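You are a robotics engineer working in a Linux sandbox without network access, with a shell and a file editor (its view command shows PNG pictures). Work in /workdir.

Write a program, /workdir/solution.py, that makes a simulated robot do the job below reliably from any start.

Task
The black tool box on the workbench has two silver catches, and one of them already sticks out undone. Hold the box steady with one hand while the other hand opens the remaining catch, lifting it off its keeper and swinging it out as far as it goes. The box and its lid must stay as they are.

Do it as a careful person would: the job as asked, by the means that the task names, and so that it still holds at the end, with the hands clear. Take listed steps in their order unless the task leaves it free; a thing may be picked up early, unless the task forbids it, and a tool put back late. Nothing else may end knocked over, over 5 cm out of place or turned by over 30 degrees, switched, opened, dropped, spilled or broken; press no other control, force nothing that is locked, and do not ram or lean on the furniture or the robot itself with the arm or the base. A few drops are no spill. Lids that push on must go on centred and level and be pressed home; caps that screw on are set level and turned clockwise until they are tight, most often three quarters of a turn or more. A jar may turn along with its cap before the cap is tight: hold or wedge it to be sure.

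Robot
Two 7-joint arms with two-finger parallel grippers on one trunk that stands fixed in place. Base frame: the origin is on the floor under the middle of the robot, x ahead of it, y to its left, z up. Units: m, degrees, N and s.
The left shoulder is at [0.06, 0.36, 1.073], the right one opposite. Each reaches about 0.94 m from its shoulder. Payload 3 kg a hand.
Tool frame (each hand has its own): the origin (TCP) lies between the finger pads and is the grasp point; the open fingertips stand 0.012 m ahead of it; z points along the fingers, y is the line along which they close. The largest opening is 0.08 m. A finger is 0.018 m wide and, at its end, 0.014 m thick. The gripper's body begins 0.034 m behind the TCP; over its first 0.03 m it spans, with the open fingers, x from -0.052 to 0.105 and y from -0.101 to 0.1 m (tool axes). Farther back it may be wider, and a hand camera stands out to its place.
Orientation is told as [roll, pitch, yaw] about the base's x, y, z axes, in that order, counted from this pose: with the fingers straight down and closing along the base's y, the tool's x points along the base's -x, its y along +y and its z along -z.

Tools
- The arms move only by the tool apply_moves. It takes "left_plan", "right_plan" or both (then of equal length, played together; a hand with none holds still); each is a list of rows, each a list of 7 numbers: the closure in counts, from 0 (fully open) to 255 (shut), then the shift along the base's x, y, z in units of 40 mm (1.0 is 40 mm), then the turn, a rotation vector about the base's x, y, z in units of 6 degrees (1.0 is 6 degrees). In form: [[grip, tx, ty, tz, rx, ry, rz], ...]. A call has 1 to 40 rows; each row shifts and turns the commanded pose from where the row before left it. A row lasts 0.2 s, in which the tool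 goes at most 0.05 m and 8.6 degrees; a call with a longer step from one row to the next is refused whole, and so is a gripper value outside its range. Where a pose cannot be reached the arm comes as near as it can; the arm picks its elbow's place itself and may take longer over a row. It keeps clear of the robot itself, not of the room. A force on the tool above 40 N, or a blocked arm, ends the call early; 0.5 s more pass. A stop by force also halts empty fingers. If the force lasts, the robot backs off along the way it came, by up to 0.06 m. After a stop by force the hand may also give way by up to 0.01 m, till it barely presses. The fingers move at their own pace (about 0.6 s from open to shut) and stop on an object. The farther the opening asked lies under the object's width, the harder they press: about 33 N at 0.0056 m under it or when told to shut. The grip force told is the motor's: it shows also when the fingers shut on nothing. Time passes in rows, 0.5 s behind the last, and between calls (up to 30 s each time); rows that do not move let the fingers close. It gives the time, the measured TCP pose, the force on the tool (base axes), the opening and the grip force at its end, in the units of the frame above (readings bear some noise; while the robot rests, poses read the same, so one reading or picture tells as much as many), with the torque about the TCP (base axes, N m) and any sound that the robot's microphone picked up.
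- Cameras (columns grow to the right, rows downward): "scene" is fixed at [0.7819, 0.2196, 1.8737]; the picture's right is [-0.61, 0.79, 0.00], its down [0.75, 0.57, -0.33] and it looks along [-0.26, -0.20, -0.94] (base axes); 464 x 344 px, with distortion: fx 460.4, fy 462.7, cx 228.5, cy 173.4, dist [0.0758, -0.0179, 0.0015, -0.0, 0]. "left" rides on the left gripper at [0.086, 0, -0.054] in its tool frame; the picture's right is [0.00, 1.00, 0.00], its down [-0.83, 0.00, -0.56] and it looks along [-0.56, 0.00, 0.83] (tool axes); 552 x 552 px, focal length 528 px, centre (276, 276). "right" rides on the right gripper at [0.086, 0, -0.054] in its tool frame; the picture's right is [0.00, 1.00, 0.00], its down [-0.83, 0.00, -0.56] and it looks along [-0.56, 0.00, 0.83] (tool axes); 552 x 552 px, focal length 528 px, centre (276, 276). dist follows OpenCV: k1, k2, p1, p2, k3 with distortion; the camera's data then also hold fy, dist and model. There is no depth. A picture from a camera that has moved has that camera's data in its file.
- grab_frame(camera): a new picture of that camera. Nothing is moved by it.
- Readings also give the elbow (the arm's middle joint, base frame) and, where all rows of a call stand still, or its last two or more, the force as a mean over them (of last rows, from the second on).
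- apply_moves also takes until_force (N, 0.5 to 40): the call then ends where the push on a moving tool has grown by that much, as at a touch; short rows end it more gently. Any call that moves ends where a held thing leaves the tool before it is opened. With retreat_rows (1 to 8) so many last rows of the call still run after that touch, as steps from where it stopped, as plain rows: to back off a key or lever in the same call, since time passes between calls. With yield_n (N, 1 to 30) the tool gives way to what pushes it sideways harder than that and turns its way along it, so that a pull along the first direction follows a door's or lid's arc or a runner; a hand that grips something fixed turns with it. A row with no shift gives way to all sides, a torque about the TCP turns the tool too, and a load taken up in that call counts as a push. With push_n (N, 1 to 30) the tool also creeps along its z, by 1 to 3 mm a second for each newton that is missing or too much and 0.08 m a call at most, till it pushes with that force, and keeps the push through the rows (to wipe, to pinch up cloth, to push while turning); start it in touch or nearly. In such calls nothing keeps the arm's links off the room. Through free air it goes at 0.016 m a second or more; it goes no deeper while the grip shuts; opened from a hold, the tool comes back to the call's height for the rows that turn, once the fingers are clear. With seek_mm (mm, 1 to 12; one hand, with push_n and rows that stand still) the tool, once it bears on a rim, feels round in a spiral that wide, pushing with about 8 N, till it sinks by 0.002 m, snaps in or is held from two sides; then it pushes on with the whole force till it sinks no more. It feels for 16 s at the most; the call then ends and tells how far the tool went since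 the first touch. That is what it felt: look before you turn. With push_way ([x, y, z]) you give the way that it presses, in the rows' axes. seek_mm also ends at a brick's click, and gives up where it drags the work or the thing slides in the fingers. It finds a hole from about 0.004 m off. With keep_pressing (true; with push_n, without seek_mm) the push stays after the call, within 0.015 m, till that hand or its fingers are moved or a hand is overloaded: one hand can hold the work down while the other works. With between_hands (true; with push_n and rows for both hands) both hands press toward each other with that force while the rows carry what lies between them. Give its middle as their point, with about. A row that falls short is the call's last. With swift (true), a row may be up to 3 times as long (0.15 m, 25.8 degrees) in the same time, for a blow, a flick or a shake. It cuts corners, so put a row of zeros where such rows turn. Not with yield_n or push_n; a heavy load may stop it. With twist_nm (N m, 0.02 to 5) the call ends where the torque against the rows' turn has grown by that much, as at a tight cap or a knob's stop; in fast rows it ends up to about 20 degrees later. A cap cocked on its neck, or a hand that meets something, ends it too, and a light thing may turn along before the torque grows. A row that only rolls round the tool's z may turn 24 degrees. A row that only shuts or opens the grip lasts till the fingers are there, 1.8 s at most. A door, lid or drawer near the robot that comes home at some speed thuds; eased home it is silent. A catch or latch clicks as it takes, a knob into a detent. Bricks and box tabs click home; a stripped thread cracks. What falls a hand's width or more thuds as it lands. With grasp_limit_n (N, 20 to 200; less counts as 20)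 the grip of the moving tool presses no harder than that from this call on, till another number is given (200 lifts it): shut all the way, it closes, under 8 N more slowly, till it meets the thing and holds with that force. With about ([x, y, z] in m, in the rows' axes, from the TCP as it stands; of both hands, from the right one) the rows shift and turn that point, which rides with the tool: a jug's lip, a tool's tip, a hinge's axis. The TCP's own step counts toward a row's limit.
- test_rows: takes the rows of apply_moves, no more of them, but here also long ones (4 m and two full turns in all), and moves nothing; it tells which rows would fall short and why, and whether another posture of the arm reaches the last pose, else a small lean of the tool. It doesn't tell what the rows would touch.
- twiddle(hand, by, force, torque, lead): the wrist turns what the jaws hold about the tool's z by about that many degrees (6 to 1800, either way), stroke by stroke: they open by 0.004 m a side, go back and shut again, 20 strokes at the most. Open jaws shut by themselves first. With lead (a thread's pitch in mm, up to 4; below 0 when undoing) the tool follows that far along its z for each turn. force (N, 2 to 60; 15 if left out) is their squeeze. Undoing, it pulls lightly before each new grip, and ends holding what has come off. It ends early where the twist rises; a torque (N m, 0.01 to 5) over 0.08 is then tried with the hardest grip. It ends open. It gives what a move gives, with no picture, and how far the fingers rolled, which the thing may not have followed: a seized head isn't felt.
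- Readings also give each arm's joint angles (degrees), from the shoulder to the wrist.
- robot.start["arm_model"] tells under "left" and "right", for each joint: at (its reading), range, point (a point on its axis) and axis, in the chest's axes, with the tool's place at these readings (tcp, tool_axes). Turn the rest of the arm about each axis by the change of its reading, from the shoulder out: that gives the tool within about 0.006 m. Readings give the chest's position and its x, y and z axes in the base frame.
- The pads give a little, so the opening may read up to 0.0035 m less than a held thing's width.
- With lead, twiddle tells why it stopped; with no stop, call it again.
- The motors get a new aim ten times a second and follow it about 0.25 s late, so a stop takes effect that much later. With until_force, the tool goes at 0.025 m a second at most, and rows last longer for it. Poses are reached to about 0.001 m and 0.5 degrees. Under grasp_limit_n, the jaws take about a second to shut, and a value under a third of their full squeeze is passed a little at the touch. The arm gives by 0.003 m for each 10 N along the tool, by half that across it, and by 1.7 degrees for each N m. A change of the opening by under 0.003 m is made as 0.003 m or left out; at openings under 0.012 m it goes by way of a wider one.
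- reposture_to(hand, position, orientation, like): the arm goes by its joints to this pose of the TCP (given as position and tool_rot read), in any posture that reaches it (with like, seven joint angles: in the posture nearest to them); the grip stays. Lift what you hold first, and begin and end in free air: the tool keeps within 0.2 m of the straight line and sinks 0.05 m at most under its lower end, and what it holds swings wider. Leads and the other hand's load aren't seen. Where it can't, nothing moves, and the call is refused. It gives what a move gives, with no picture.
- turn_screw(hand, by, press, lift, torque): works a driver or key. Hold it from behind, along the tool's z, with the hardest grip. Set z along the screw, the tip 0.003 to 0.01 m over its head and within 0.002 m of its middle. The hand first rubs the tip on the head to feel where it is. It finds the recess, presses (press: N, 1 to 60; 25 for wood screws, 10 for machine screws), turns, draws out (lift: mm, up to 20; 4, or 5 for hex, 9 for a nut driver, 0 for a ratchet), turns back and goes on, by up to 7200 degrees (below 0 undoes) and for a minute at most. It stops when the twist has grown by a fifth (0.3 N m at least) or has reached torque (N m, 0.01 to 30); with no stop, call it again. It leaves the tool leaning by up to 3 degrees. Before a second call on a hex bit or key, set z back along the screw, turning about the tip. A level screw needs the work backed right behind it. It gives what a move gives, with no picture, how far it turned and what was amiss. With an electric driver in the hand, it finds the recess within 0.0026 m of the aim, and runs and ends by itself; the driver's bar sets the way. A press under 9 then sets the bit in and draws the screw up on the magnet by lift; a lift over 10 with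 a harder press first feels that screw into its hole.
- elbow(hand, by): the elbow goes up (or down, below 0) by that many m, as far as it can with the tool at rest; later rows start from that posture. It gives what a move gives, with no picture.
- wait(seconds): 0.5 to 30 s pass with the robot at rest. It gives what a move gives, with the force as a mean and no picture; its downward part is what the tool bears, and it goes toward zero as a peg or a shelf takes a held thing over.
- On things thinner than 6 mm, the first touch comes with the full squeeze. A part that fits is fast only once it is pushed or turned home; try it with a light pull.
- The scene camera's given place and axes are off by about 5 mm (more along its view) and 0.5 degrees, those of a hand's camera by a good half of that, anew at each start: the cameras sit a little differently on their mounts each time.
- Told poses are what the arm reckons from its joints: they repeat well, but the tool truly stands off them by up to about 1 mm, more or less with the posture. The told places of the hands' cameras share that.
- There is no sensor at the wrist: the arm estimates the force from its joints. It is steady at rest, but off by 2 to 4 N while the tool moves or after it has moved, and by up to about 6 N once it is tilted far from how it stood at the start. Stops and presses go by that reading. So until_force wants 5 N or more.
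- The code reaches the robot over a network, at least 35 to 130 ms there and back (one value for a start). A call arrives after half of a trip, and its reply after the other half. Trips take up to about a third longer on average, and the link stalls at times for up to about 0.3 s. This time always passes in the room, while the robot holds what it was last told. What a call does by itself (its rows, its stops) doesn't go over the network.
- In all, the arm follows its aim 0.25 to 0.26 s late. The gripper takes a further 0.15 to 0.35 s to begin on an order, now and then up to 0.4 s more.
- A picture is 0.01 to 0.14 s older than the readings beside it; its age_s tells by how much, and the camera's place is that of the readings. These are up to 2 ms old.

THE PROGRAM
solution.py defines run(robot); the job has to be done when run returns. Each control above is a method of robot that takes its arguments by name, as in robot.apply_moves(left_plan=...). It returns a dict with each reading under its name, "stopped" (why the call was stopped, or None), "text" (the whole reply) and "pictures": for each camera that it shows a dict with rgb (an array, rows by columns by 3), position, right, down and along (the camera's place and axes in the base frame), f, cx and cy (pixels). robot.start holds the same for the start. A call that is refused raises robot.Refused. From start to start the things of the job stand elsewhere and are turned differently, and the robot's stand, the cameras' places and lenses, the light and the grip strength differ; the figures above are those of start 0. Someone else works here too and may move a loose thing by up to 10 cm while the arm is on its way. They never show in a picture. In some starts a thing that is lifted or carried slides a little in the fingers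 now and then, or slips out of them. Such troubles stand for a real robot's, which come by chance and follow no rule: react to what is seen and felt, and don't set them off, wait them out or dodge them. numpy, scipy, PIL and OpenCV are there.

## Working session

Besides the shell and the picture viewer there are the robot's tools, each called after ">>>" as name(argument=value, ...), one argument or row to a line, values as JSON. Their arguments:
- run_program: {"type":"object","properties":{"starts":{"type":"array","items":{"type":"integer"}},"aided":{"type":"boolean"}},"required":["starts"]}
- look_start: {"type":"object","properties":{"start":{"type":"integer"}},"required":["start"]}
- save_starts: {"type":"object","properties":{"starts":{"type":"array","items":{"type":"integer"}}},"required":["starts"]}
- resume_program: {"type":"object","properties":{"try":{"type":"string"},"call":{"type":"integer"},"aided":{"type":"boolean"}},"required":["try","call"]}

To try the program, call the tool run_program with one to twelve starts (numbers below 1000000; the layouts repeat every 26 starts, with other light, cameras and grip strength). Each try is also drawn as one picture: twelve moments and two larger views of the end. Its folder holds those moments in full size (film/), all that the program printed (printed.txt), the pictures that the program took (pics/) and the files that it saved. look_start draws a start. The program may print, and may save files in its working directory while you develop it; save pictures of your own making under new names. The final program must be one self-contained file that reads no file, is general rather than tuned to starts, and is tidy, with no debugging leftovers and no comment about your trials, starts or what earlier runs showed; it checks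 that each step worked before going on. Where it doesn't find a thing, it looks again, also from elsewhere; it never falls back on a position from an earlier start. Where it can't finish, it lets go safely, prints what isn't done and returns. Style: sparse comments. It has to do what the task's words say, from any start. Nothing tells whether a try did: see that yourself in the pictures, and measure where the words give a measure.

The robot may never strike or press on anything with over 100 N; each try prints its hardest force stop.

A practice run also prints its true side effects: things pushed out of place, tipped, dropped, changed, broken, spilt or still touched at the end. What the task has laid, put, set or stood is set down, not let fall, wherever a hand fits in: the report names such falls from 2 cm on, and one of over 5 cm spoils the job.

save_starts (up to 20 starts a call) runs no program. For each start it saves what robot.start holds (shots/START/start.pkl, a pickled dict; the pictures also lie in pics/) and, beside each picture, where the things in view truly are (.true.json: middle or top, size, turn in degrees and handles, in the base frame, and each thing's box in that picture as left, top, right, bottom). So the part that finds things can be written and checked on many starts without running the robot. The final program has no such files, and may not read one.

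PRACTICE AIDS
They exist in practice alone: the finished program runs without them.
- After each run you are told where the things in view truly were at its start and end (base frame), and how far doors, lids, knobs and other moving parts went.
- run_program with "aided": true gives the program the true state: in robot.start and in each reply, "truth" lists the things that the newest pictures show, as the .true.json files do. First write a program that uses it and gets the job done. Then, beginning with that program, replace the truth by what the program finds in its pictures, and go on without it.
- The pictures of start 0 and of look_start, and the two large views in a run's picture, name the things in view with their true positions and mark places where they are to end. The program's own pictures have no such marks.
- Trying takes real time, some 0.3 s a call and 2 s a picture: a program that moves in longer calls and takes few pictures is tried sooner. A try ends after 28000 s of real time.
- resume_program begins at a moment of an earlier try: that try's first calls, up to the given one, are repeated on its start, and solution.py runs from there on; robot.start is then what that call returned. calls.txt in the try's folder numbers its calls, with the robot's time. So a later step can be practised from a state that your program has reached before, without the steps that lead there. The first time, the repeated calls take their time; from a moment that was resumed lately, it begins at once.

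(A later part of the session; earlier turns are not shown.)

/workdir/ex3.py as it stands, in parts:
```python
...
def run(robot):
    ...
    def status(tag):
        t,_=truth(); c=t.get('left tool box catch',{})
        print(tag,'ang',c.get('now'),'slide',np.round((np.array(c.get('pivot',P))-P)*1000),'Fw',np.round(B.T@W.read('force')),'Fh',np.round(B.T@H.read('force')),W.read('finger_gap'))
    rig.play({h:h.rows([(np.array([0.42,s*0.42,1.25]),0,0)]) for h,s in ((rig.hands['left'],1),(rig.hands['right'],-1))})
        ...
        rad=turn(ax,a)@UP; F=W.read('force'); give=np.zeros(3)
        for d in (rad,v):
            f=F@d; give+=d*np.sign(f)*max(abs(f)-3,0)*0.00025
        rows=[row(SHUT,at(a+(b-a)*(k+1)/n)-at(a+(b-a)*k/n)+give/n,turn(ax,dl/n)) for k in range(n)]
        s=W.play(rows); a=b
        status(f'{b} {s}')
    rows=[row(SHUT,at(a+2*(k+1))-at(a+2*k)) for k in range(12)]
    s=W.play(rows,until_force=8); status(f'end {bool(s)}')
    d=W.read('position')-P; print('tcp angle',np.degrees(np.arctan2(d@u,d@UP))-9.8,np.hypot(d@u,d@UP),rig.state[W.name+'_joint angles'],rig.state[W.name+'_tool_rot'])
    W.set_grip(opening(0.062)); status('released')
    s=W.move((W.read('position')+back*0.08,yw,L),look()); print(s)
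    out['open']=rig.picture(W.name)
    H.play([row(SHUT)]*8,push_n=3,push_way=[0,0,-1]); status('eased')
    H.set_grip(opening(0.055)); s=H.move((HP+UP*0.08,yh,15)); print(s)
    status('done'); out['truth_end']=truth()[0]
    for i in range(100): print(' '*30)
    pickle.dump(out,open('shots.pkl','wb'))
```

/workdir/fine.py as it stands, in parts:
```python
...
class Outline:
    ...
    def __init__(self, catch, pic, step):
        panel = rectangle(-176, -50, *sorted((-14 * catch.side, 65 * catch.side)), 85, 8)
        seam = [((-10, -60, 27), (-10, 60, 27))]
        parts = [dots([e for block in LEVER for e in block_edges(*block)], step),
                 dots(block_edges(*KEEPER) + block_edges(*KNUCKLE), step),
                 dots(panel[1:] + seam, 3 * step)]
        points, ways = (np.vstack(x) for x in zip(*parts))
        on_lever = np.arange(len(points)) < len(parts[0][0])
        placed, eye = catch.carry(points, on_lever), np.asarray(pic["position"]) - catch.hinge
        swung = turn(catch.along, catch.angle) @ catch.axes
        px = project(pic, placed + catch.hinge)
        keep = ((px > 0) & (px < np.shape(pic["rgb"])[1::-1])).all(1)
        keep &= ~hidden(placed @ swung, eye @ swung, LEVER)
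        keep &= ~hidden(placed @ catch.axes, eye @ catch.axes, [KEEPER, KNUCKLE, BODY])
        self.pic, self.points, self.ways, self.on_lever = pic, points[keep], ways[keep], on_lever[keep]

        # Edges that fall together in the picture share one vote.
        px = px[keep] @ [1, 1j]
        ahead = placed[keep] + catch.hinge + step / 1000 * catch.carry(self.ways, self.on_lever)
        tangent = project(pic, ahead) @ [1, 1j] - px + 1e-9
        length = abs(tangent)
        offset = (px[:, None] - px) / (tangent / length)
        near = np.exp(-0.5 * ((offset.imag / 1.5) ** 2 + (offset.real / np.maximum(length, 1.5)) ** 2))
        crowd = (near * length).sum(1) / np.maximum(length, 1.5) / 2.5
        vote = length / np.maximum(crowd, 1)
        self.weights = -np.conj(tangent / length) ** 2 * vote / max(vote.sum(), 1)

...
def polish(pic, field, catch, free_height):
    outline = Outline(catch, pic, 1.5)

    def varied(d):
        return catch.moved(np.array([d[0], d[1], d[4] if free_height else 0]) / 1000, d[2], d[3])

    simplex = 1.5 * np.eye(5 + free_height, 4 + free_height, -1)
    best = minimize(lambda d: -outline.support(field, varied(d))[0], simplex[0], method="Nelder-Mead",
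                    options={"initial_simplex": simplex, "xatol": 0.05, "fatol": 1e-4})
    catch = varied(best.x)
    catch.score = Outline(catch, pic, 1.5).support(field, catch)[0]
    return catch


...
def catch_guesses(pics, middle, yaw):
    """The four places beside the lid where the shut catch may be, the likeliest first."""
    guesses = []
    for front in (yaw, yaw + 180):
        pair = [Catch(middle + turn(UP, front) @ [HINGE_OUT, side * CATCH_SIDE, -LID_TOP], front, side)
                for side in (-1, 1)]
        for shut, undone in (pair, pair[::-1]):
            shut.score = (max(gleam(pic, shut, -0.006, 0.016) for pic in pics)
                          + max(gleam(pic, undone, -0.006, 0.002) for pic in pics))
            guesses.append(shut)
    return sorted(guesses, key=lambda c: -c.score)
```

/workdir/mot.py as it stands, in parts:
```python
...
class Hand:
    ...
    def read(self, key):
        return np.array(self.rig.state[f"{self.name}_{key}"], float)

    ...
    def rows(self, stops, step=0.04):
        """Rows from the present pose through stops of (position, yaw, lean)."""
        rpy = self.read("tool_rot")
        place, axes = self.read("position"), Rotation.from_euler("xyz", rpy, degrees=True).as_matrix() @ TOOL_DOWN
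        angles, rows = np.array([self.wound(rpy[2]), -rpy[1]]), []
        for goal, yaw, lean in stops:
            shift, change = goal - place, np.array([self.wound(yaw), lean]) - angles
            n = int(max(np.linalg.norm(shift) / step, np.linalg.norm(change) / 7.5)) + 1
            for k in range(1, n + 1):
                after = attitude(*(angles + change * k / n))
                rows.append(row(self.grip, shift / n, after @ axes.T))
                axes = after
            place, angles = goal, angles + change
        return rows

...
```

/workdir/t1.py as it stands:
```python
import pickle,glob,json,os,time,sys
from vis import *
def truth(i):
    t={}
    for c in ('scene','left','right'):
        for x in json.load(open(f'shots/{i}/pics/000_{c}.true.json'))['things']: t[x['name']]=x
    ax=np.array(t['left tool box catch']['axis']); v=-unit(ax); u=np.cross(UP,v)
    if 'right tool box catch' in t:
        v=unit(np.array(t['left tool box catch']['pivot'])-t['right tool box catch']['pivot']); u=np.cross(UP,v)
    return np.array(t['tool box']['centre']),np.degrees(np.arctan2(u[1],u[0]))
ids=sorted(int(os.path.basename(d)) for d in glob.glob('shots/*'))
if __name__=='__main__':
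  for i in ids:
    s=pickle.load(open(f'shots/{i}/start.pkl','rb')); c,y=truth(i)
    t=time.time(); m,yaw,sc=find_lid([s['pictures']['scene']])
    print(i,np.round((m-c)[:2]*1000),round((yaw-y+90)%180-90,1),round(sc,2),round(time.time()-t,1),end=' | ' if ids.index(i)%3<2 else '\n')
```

```bash
cd /workdir; cat > solution.py <<'E'
"""Holds the tool box down by its handle with one hand and swings its shut catch open with the other."""
import cv2
import numpy as np
from scipy.ndimage import map_coordinates
from scipy.optimize import minimize
from scipy.spatial.transform import Rotation

UP = np.array([0.0, 0.0, 1.0])
LID_HEIGHT = 1.04  # bench plus box; only a first guess, the lid is felt later

# The box, in m: a catch's hinge lies HINGE_OUT before its middle, CATCH_SIDE aside, LID_TOP under its top.
HINGE_OUT, CATCH_SIDE, LID_TOP = 0.113, 0.112, 0.0845
HANDLE_WIDTH, LEVER_WIDTH = 0.022, 0.038
PINCH_OUT, PINCH_UP = 0.009, 0.052
OPEN_ANGLE = 96.0

# Blocks in mm, in the catch's frame: origin on the hinge, x out of the box's front, y along the hinge, z up.
LEVER = [((5.5, -19, -4), (8.5, 19, 59.5)),
         ((-3.3, -19, 56.5), (5.5, 19, 59.5)),
         ((8.5, -14, 56.5), (17.2, 14, 59.5))]
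KEEPER = ((-11, -16, 47), (4, 16, 55))
KNUCKLE = ((-9, -11, -4), (3.5, 11, 4))
BODY = ((-200, -100, -96), (-12, 100, 76))

CELL = 0.003
GRID_X, GRID_Y = np.arange(0.15, 1.25, CELL), np.arange(-0.8, 0.8, CELL)
LID_FOUND, CATCH_FOUND = 0.4, 0.43

TOOL_DOWN = np.diag([-1.0, 1.0, -1.0])
SHUT = 255
HOLD_FORCE, HOLD_LEAN = 25.0, 15.0
TIPS_BELOW = 0.013  # of the leaning holding hand, under its TCP


class Trouble(Exception):
    pass


def unit(v):
    return np.asarray(v, float) / np.linalg.norm(v)


def turn(axis, degrees):
    return Rotation.from_rotvec(unit(axis) * np.radians(degrees)).as_matrix()


def heading(way):
    return np.degrees(np.arctan2(way[1], way[0]))


# ---------------------------------------------------------------- pictures

def project(pic, points):
    d = points - np.asarray(pic["position"])
    depth = np.maximum(d @ np.asarray(pic["along"]), 1e-3)
    x, y = d @ np.asarray(pic["right"]) / depth, d @ np.asarray(pic["down"]) / depth
    if "dist" in pic:
        k1, k2, p1, p2, k3 = pic["dist"]
        r = np.minimum(x * x + y * y, 1.0)
        k = 1 + r * (k1 + r * (k2 + r * k3))
        x, y = (x * k + 2 * p1 * x * y + p2 * (r + 2 * x * x),
                y * k + 2 * p2 * x * y + p1 * (r + 2 * y * y))
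    return np.stack([pic["cx"] + pic["f"] * x, pic["cy"] + pic.get("fy", pic["f"]) * y], -1)


def sample(image, px):
    return map_coordinates(image, [px[..., 1], px[..., 0]], order=1)


def blur(image, sigma):
    return cv2.GaussianBlur(image, (0, 0), sigma)


def edge_field(rgb, sigma, knee):
    """Edge strength (0 to 1) and the doubled angle of the edge's normal, as a complex picture."""
    image = blur(np.log(np.asarray(rgb, np.float32) + 20), sigma)
    gradient = (cv2.Sobel(image, -1, 1, 0) + 1j * cv2.Sobel(image, -1, 0, 1)) / 8
    doubled = (gradient ** 2).mean(-1)
    return (doubled / (abs(doubled) + knee ** 2)).astype(np.complex64)


def rectangle(x0, x1, y0, y1, z, corner):
    return ([((x, y0 + corner, z), (x, y1 - corner, z)) for x in (x0, x1)]
            + [((x0 + corner, y, z), (x1 - corner, y, z)) for y in (y0, y1)])


def block_edges(low, high):
    corners = [np.where([k & 1, k & 2, k & 4], high, low) for k in range(8)]
    return [(corners[k], corners[k | bit]) for k in range(8) for bit in (1, 2, 4) if not k & bit]


def dots(segments, step):
    """Points (m) and directions along segments given in mm."""
    points, ways = [], []
    for a, b in np.array(segments, float):
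        n = max(2, round(np.linalg.norm(b - a) / step))
        points.append(a + np.outer((np.arange(n) + 0.5) / n, b - a))
        ways.append(np.tile(unit(b - a), (n, 1)))
    return np.vstack(points) / 1000, np.vstack(ways)


def hidden(points, eye, blocks):
    ray = eye - points
    ray = np.where(abs(ray) < 1e-9, 1e-9, ray)
    covered = np.zeros(len(points), bool)
    for low, high in blocks:
        a = ((np.array(low) + 0.2) / 1000 - points) / ray
        b = ((np.array(high) - 0.2) / 1000 - points) / ray
        covered |= np.minimum(a, b).max(1).clip(0) < np.maximum(a, b).min(1)
    return covered


# ---------------------------------------------------------------- finding the lid

def plan_view(pics):
    """Edges (two channels) and colourfulness in the plane of the lid."""
    x, y = np.meshgrid(GRID_X, GRID_Y)
    plane = np.stack([x, y, np.full_like(x, LID_HEIGHT)], -1)
    total, count = 0, 0
    for pic in pics:
        rgb, px = np.asarray(pic["rgb"], np.float32), project(pic, plane).astype(np.float32)
        view = cv2.remap(rgb, px, None, cv2.INTER_LINEAR, borderMode=cv2.BORDER_REPLICATE)
        seen = cv2.remap(np.ones(rgb.shape[:2], np.float32), px, None, cv2.INTER_NEAREST)
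        seen = cv2.erode(seen, np.ones((5, 5), np.uint8))[..., None]
        edges, smooth = edge_field(view, 0.6, 0.02), blur(view, 1.5)
        chroma = np.ptp(smooth, axis=-1) / (smooth.sum(-1) + 30)
        total = total + seen * np.dstack([edges.real, edges.imag, np.clip((chroma - 0.1) / 0.08, 0, 1)])
        count = count + seen
    return (total / np.maximum(count, 1)).astype(np.float32)


def lid_template(yaw, half):
    """The lid's rim, its two panels and its handle, round a colourless inside."""
    parts = [(rectangle(-100, 100, -196, 196, 0, 15), 0.4, 1.5),
             (rectangle(-63, 63, 98, 177, 0, 6) + rectangle(-63, 63, -177, -98, 0, 6), 0.3, 0.8),
             (rectangle(-11, 11, -84, 84, 0, 3), 0.3, 1.0)]
    axes = turn(UP, yaw)
    template = np.zeros((2 * half + 1, 2 * half + 1, 3), np.float32)
    for segments, weight, sigma in parts:
        points, ways = (v @ axes.T for v in dots(segments, 2))
        columns, rows = (np.round(points[:, :2] / CELL).astype(int) + half).T
        votes = -(ways @ [1, 1j, 0]) ** 2 * weight / len(points)
        layer = np.zeros_like(template)
        np.add.at(layer, (rows, columns), np.column_stack([votes.real, votes.imag, np.zeros(len(votes))]))
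        template += blur(layer, sigma)
    grid = np.dstack(np.meshgrid(*[np.arange(-half, half + 1) * CELL] * 2))
    inside = (abs(grid @ axes[:2, :2]) < [0.095, 0.19]).all(-1)
    template[..., 2] = -0.5 * inside / inside.sum()
    return template


def find_lid(pics, half=80):
    """The lid's middle, the yaw of its short side (but for a half turn) and how well it fits."""
    view = plan_view(pics)

    def match(yaw):
        _, score, _, (i, j) = cv2.minMaxLoc(cv2.matchTemplate(view, lid_template(yaw, half), cv2.TM_CCORR))
        return score, yaw, GRID_X[i + half], GRID_Y[j + half]

    rough = max(map(match, np.arange(-90, 90, 3.0)))[1]
    score, yaw, x, y = max(map(match, rough + np.arange(-2, 2.1, 0.5)))
    return np.array([x, y, LID_HEIGHT]), yaw, score


# ---------------------------------------------------------------- finding a catch

class Catch:
    """The hinge's place, the yaw of the box's front, the end of the box (+-1) and the lever's angle."""

    def __init__(self, hinge, yaw, side, angle=0.0):
        self.hinge, self.yaw, self.side, self.angle, self.score = hinge, yaw, side, angle, 0.0
        self.axes = turn(UP, yaw)
        self.out, self.along = self.axes[:, 0], self.axes[:, 1]

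    def at(self, x, y, z, angle=0.0):
        return self.hinge + turn(self.along, angle) @ self.axes @ [x, y, z]

    def moved(self, shift, yaw=0.0, angle=0.0):
        return Catch(self.hinge + shift, self.yaw + yaw, self.side, self.angle + angle)

    def carry(self, vectors, on_lever):
        swung = vectors @ turn([0, 1, 0], self.angle).T
        return np.where(on_lever[:, None], swung, vectors) @ self.axes.T


class Outline:
    """Those edges of a catch, and of the lid beside it, that a picture should show."""

    def __init__(self, catch, pic, step):
        panel = rectangle(-176, -50, *sorted((-14 * catch.side, 65 * catch.side)), 85, 8)[1:]
        seam = [((-10, -60, 27), (-10, 60, 27))]
        parts = [dots([edge for block in LEVER for edge in block_edges(*block)], step),
                 dots(block_edges(*KEEPER) + block_edges(*KNUCKLE), step),
                 dots(panel + seam, 3 * step)]
        points, ways = (np.vstack(x) for x in zip(*parts))
        on_lever = np.arange(len(points)) < len(parts[0][0])
        placed, eye = catch.carry(points, on_lever), np.asarray(pic["position"]) - catch.hinge
        swung = turn(catch.along, catch.angle) @ catch.axes
        px = project(pic, placed + catch.hinge)
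        keep = ((px > 0) & (px < np.shape(pic["rgb"])[1::-1])).all(1)
        keep &= ~hidden(placed @ swung, eye @ swung, LEVER)
        keep &= ~hidden(placed @ catch.axes, eye @ catch.axes, [KEEPER, KNUCKLE, BODY])
        self.pic, self.points, self.on_lever = pic, points[keep], on_lever[keep]

        # Edges that fall together in the picture share one vote.
        px = px[keep] @ [1, 1j]
        ahead = (placed + catch.hinge + step / 1000 * catch.carry(ways, on_lever))[keep]
        tangent = project(pic, ahead) @ [1, 1j] - px + 1e-9
        length = abs(tangent)
        span = np.maximum(length, 1.5)
        offset = (px[:, None] - px) * length / tangent
        near = np.exp(-0.5 * ((offset.imag / 1.5) ** 2 + (offset.real / span) ** 2))
        votes = length / np.maximum(near @ length / span / np.sqrt(2 * np.pi), 1)
        self.weights = -np.conj(tangent / length) ** 2 * votes / max(votes.sum(), 400)

    def support(self, field, catch, shifts=((0, 0, 0),)):
        points = catch.carry(self.points, self.on_lever) + catch.hinge + np.asarray(shifts)[:, None]
        return (sample(field, project(self.pic, points)) @ self.weights).real


def best_shift(pic, field, catch, reach):
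    steps = np.arange(-reach, reach + 1e-6, 0.0015)
    shifts = np.stack(np.meshgrid(steps, steps, [0.0]), -1).reshape(-1, 3)
    scores = Outline(catch, pic, 3).support(field, catch, shifts)
    catch = catch.moved(shifts[scores.argmax()])
    catch.score = scores.max()
    return catch


def polish(pic, field, catch, free_height):
    outline = Outline(catch, pic, 1.5)

    def varied(d):
        return catch.moved(np.array([d[0], d[1], d[4] if free_height else 0]) / 1000, d[2], d[3])

    simplex = 1.5 * np.eye(5 + free_height, 4 + free_height, -1)
    best = minimize(lambda d: -outline.support(field, varied(d))[0], simplex[0], method="Nelder-Mead",
                    options={"initial_simplex": simplex, "xatol": 0.05, "fatol": 1e-4})
    fit = varied(best.x)
    fit.score = Outline(fit, pic, 1.5).support(field, fit)[0]
    return fit


def find_catch(pic, guess, reach, free_height=False):
    sharp = edge_field(pic["rgb"], 0.8, 0.06)
    soft = blur(sharp.real, 2) + 1j * blur(sharp.imag, 2)
    seeds = [best_shift(pic, soft, Catch(guess.hinge, guess.yaw, guess.side, angle), reach)
             for angle in range(0, 101, 10)]
    seeds.sort(key=lambda c: -c.score)
    fits = [polish(pic, sharp, polish(pic, soft, seed, free_height), free_height) for seed in seeds[:3]]
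    return max(fits, key=lambda c: c.score)


def gleam(pic, catch, x0, x1):
    """How much brighter a strip at the catch's top is than what lies to both sides of it."""
    white = np.asarray(pic["rgb"]).min(-1) / 255
    strip = np.array([[x, y, 0.058] for x in np.linspace(x0, x1, 6) for y in np.linspace(-0.012, 0.012, 7)])
    shifts = np.array([[[dx, dy, 0]] for dx in range(-2, 3) for dy in range(-3, 4)]) * 0.002
    on, left, right = (sample(white, project(pic, catch.hinge + (strip + shifts + [0, y, 0]) @ catch.axes.T)).mean(1)
                       for y in (0, -0.038, 0.038))
    return (on - np.maximum(left, right)).max()


def catch_guesses(pics, middle, yaw):
    """The four places beside the lid where the shut catch may be, the likeliest first."""
    guesses = []
    for front in (yaw, yaw + 180):
        pair = [Catch(middle + turn(UP, front) @ [HINGE_OUT, side * CATCH_SIDE, -LID_TOP], front, side)
                for side in (-1, 1)]
        keepers = sum(max(gleam(pic, catch, -0.006, 0.002) for pic in pics) for catch in pair)
        for catch in pair:
            catch.score = keepers + max(gleam(pic, catch, 0.008, 0.018) for pic in pics)
        guesses += pair
    return sorted(guesses, key=lambda c: -c.score)


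# ---------------------------------------------------------------- moving

def opening(gap):
    return round(SHUT * (1 - gap / 0.08))


def attitude(yaw, lean):
    """Fingers down, with the wrist leaning towards the side of the hand's camera."""
    return Rotation.from_euler("yz", [-lean, yaw], degrees=True).as_matrix() @ TOOL_DOWN


def row(grip, shift=(0, 0, 0), rotation=np.eye(3)):
    spin = Rotation.from_matrix(rotation).as_rotvec(degrees=True)
    return [int(grip), *(float(x) / 0.04 for x in shift), *(float(x) / 6 for x in spin)]


class Rig:
    def __init__(self, robot):
        self.robot, self.state = robot, robot.start
        self.left, self.right = Hand(self, "left", 1), Hand(self, "right", -1)

    def picture(self, camera):
        return dict(self.robot.grab_frame(camera=camera)["pictures"][camera])

    def clear(self):
        """Lets go and parks; a hand that holds the box down does so last."""
        for hand in sorted((self.left, self.right), key=lambda h: h.pressing):
            hand.let_go()
            hand.park()


class Hand:
    def __init__(self, rig, name, sign):
        self.rig, self.name, self.sign = rig, name, sign
        self.grip, self.pressing, self.camera_offset = 0, False, np.zeros(3)

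    def read(self, key):
        return np.array(self.rig.state[f"{self.name}_{key}"], float)

    def axes(self):
        return Rotation.from_euler("xyz", self.read("tool_rot"), degrees=True).as_matrix() @ TOOL_DOWN

    def holds(self, width):
        return abs(self.read("finger_gap") - width) < 0.004

    def picture(self):
        pic = self.rig.picture(self.name)
        pic["position"] = np.asarray(pic["position"]) + self.axes() @ self.camera_offset
        return pic

    def wound(self, yaw):
        """The same yaw within the wrist's range, which is centred on the camera pointing outward."""
        centre = -90 * self.sign
        return (yaw - centre + 180) % 360 - 180 + centre

    def rows(self, stops):
        """Rows from the present pose through stops of (position, yaw, lean)."""
        _, pitch, yaw = self.read("tool_rot")
        place, axes, angles, rows = self.read("position"), self.axes(), np.array([self.wound(yaw), -pitch]), []
        for goal, yaw, lean in stops:
            shift, change = goal - place, np.array([self.wound(yaw), lean]) - angles
            n = int(max(np.linalg.norm(shift) / 0.04, np.linalg.norm(change) / 7.0)) + 1
            for k in range(1, n + 1):
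                after = attitude(*(angles + change * k / n))
                rows.append(row(self.grip, shift / n, after @ axes.T))
                axes = after
            place, angles = goal, angles + change
        return rows

    def play(self, rows, **options):
        """Returns why the rows stopped early, or None."""
        for first in range(0, len(rows), 40):
            self.rig.state = self.rig.robot.apply_moves(**{f"{self.name}_plan": rows[first:first + 40]}, **options)
            if self.rig.state["stopped"]:
                return self.rig.state["stopped"]
        return None

    def move(self, *stops, **options):
        return self.play(self.rows(stops), **options)

    def travel(self, *stops):
        stopped = self.move(*stops)
        if stopped:
            raise Trouble(f"the {self.name} hand was {stopped}")

    def reaches(self, *stops):
        reply = self.rig.robot.test_rows(**{f"{self.name}_plan": self.rows(stops)[:40]})
        return "every row is in reach" in reply["text"]

    def set_grip(self, grip):
        self.grip = grip
        self.play([row(grip)])

    def press(self, force, keep):
        self.pressing = keep
        self.play([row(self.grip)] * 10, push_n=force, push_way=[0, 0, -1], keep_pressing=keep)

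    def let_go(self):
        if self.pressing:
            self.press(3, keep=False)  # loaded fingertips would drag the box as they open
        if self.grip == SHUT:
            self.set_grip(opening(0.062))
            self.play([row(self.grip, -0.025 * self.axes()[:, 2])] * 2)

    def park(self):
        x, y, z = self.read("position")
        self.move((np.array([x, y, max(z, LID_HEIGHT + 0.08)]), self.read("tool_rot")[2], 0),
                  (np.array([0.42, 0.42 * self.sign, LID_HEIGHT + 0.21]), 0, 0))


# ---------------------------------------------------------------- the job

def overview(rig, from_hands):
    rig.clear()
    if not from_hands:
        return [rig.picture("scene")]
    pics = []
    for hand in (rig.left, rig.right):
        hand.travel((np.array([0.45, 0.17 * hand.sign, LID_HEIGHT + 0.38]), 0, 0))
        pics.append(hand.picture())
        hand.park()
    return pics


def look(hand, guess, swivel=0.0, low=False, reach=0.015, free_height=False):
    """Fits the catch in a new picture; the low view shows a swung-out lever's angle best."""
    out, up, lean = (0.08, 0.1, 5) if low else (0.04, 0.17, 0)
    pose = (guess.hinge + turn(UP, swivel) @ guess.out * out + UP * up, heading(-guess.out) + swivel, lean)
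    hand.travel(pose)
    catch = find_catch(hand.picture(), guess, reach, free_height)
    print(f"look: fit {catch.score:.2f}, hinge {catch.hinge.round(4)}, lever at {catch.angle:.1f} degrees")
    return catch if catch.score > CATCH_FOUND else None


def measure(hand, guess):
    """Views the catch from three sides, which also tells how the camera sits off its told place."""
    fits = []
    for swivel in (0, -35, 35):
        catch = (look(hand, fits[0][0], swivel) if fits
                 else look(hand, guess, swivel, reach=0.036, free_height=True))
        if catch:
            fits.append((catch, hand.axes()))
    if len(fits) < 2:
        return None
    system = np.vstack([np.hstack([np.eye(2), -axes[:2, :2]]) for _, axes in fits])
    seen = np.hstack([catch.hinge[:2] for catch, _ in fits])
    solved = np.linalg.lstsq(system, seen, rcond=None)[0]
    if abs(system @ solved - seen).max() > 0.0015 or np.linalg.norm(solved[2:]) > 0.015:
        return None
    hand.camera_offset[:2] += solved[2:]
    yaw, angle = np.mean([(catch.yaw, catch.angle) for catch, _ in fits], 0)
    return Catch(np.append(solved[:2], fits[0][0].hinge[2]), yaw, guess.side, angle)


def locate(rig):
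    """The catch that is not open yet, the hand to open it and the hand to hold the box."""
    tried, from_hands = [], False
    for attempt in range(9):
        pics = overview(rig, from_hands)
        middle, yaw, score = find_lid(pics)
        print(f"lid: fit {score:.2f}, middle {middle.round(3)}")
        guesses = [guess for guess in catch_guesses(pics, middle, yaw)
                   if all(np.linalg.norm(guess.hinge - place) > 0.025 for place in tried)]
        if score < LID_FOUND or not guesses:
            tried, from_hands = [], not from_hands
            continue
        guess = guesses[0]
        tried.append(guess.hinge)
        opener, holder = (rig.left, rig.right) if guess.side * guess.along[1] > 0 else (rig.right, rig.left)
        catch = measure(opener, guess)
        if catch and catch.angle < OPEN_ANGLE - 8:
            return catch, opener, holder
    raise Trouble("no shut catch was found")


def hold_box(holder, opener, catch):
    """Grips the handle away from the catch, with the fingertips on the lid, and presses down."""
    def pose(height):
        place = catch.at(-HINGE_OUT, -catch.side * (CATCH_SIDE + 0.04), LID_TOP + TIPS_BELOW + height)
        return place, heading(catch.side * catch.along), HOLD_LEAN

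    holder.grip = opening(0.055)
    opener.travel((catch.at(0.04, 0, 0.17), heading(-catch.out), 0))
    holder.travel(pose(0.08), pose(0.04))
    catch = look(opener, catch)
    if not catch:
        raise Trouble("the box is no longer where it was")
    holder.travel(pose(0.035))
    touched = holder.move(pose(-0.016), until_force=6)
    error = holder.read("position")[2] - pose(0)[0][2]
    if not touched or abs(error) > 0.012:
        raise Trouble("the lid was not felt beside the handle")
    holder.set_grip(SHUT)
    if not holder.holds(HANDLE_WIDTH):
        raise Trouble("the handle is not between the fingers")
    holder.press(HOLD_FORCE, keep=True)
    opener.camera_offset += opener.axes().T @ UP * error
    return catch.moved(UP * error)


def box_is_held(holder):
    return holder.holds(HANDLE_WIDTH) and holder.read("force")[2] > HOLD_FORCE / 2


def swing(opener, holder, catch):
    """Pinches the lever's end by its sides and leads it round the hinge to its stop."""
    def pinch(angle):
        return catch.at(PINCH_OUT, 0, PINCH_UP, angle)

    def arc(start, end, give=np.zeros(3), roll=0.0):
        n = int((end - start) / 3) + 1
        shifts = np.diff([pinch(angle) for angle in np.linspace(start, end, n + 1)], axis=0)
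        return [row(SHUT, shift + give / n, turn(catch.along, roll / n)) for shift in shifts]

    def hand_angle():
        x, _, z = (opener.read("position") - catch.hinge) @ catch.axes
        return np.degrees(np.arctan2(x, z) - np.arctan2(PINCH_OUT, PINCH_UP))

    angle, yaw = float(np.clip(catch.angle, 0, 90)), heading(-catch.out)
    lean = next((lean for lean in (10, 6, 2) if opener.reaches((pinch(90), yaw, lean + 5))), 0)
    back = -attitude(yaw, lean)[:, 2]
    opener.grip = opening(0.062)
    opener.travel((pinch(angle) + 0.06 * back, yaw, lean), (pinch(angle) + 0.03 * back, yaw, lean))
    if opener.move((pinch(angle), yaw, lean), until_force=9):
        if np.linalg.norm(opener.read("position") - pinch(angle)) > 0.004:
            opener.move((pinch(angle) + 0.06 * back, yaw, lean))
            return
    opener.set_grip(SHUT)

    for goal in [goal for goal in (15, 35, 55, 75, 90) if goal > angle + 1]:
        if not (opener.holds(LEVER_WIDTH) and box_is_held(holder)):
            return
        # Give way to what pushes along the lever or the hinge.
        ways = np.array([turn(catch.along, angle) @ UP, catch.along])
        load = ways @ opener.read("force")
        give = 0.00025 * (load - np.clip(load, -3, 3)) @ ways
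        if opener.play(arc(angle, goal, give, roll=5 * (goal == 15)), until_force=30):
            return
        angle = goal
    for _ in range(3):
        angle = hand_angle()
        if not opener.holds(LEVER_WIDTH) or angle > OPEN_ANGLE + 1:
            return
        opener.play(arc(angle, 114), until_force=8)


def open_catch(opener, holder, catch):
    for attempt in range(4):
        if not box_is_held(holder):
            holder.press(HOLD_FORCE, keep=True)
        if not box_is_held(holder):
            raise Trouble("the hold on the box was lost")
        catch = look(opener, catch)
        if not catch:
            raise Trouble("the catch was lost from view")
        swing(opener, holder, catch)
        opener.let_go()
        seen = look(opener, catch, low=True)
        if seen and seen.angle > OPEN_ANGLE:
            return seen
    raise Trouble("the catch did not swing out to its stop")


def run(robot):
    rig = Rig(robot)
    problem = None
    for attempt in range(3):
        try:
            catch, opener, holder = locate(rig)
            catch = open_catch(opener, holder, hold_box(holder, opener, catch))
            holder.let_go()
            holder.park()
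            seen = look(opener, catch, low=True)
            if not seen or seen.angle < OPEN_ANGLE:
                raise Trouble("the catch was not seen open after letting go of the box")
            problem = None
            break
        except (Trouble, robot.Refused) as trouble:
            problem = trouble
            print(f"setback: {trouble}")
    rig.clear()
    print(f"Not done: {problem}." if problem else "Done: the catch is swung out to its stop and both hands are clear.")
E
cat > t6.py <<'E'
import pickle,json,glob,os
from solution import *
import solution as S
from t1 import truth,ids
out=[]
for i in ids:
    s=pickle.load(open(f'shots/{i}/start.pkl','rb')); c,y=truth(i); p=[s['pictures']['scene']]
    m,yaw,sc=find_lid(p); g=catch_guesses(p,m,yaw)
    ok=[k.side==-1 and abs((k.yaw-y+180)%360-180)<10 for k in g].index(True)
    v=plan_view(p); X,Y=np.meshgrid(GRID_X[80:-80],GRID_Y[80:-80]); far=np.hypot(X-m[0],Y-m[1])>0.05
    f=max(cv2.matchTemplate(v,lid_template(a,80),cv2.TM_CCORR)[far].max() for a in np.arange(-90,90,3.))
    out.append((np.linalg.norm((m-c)[:2]),sc,f,ok,g[0].score-g[1].score))
out=np.array(out); print(out.min(0).round(3),out.max(0).round(3))
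E
python3 t6.py
```

```text
[0.001 0.496 0.198 0.    0.184] [0.016 0.752 0.328 0.    1.011]
```

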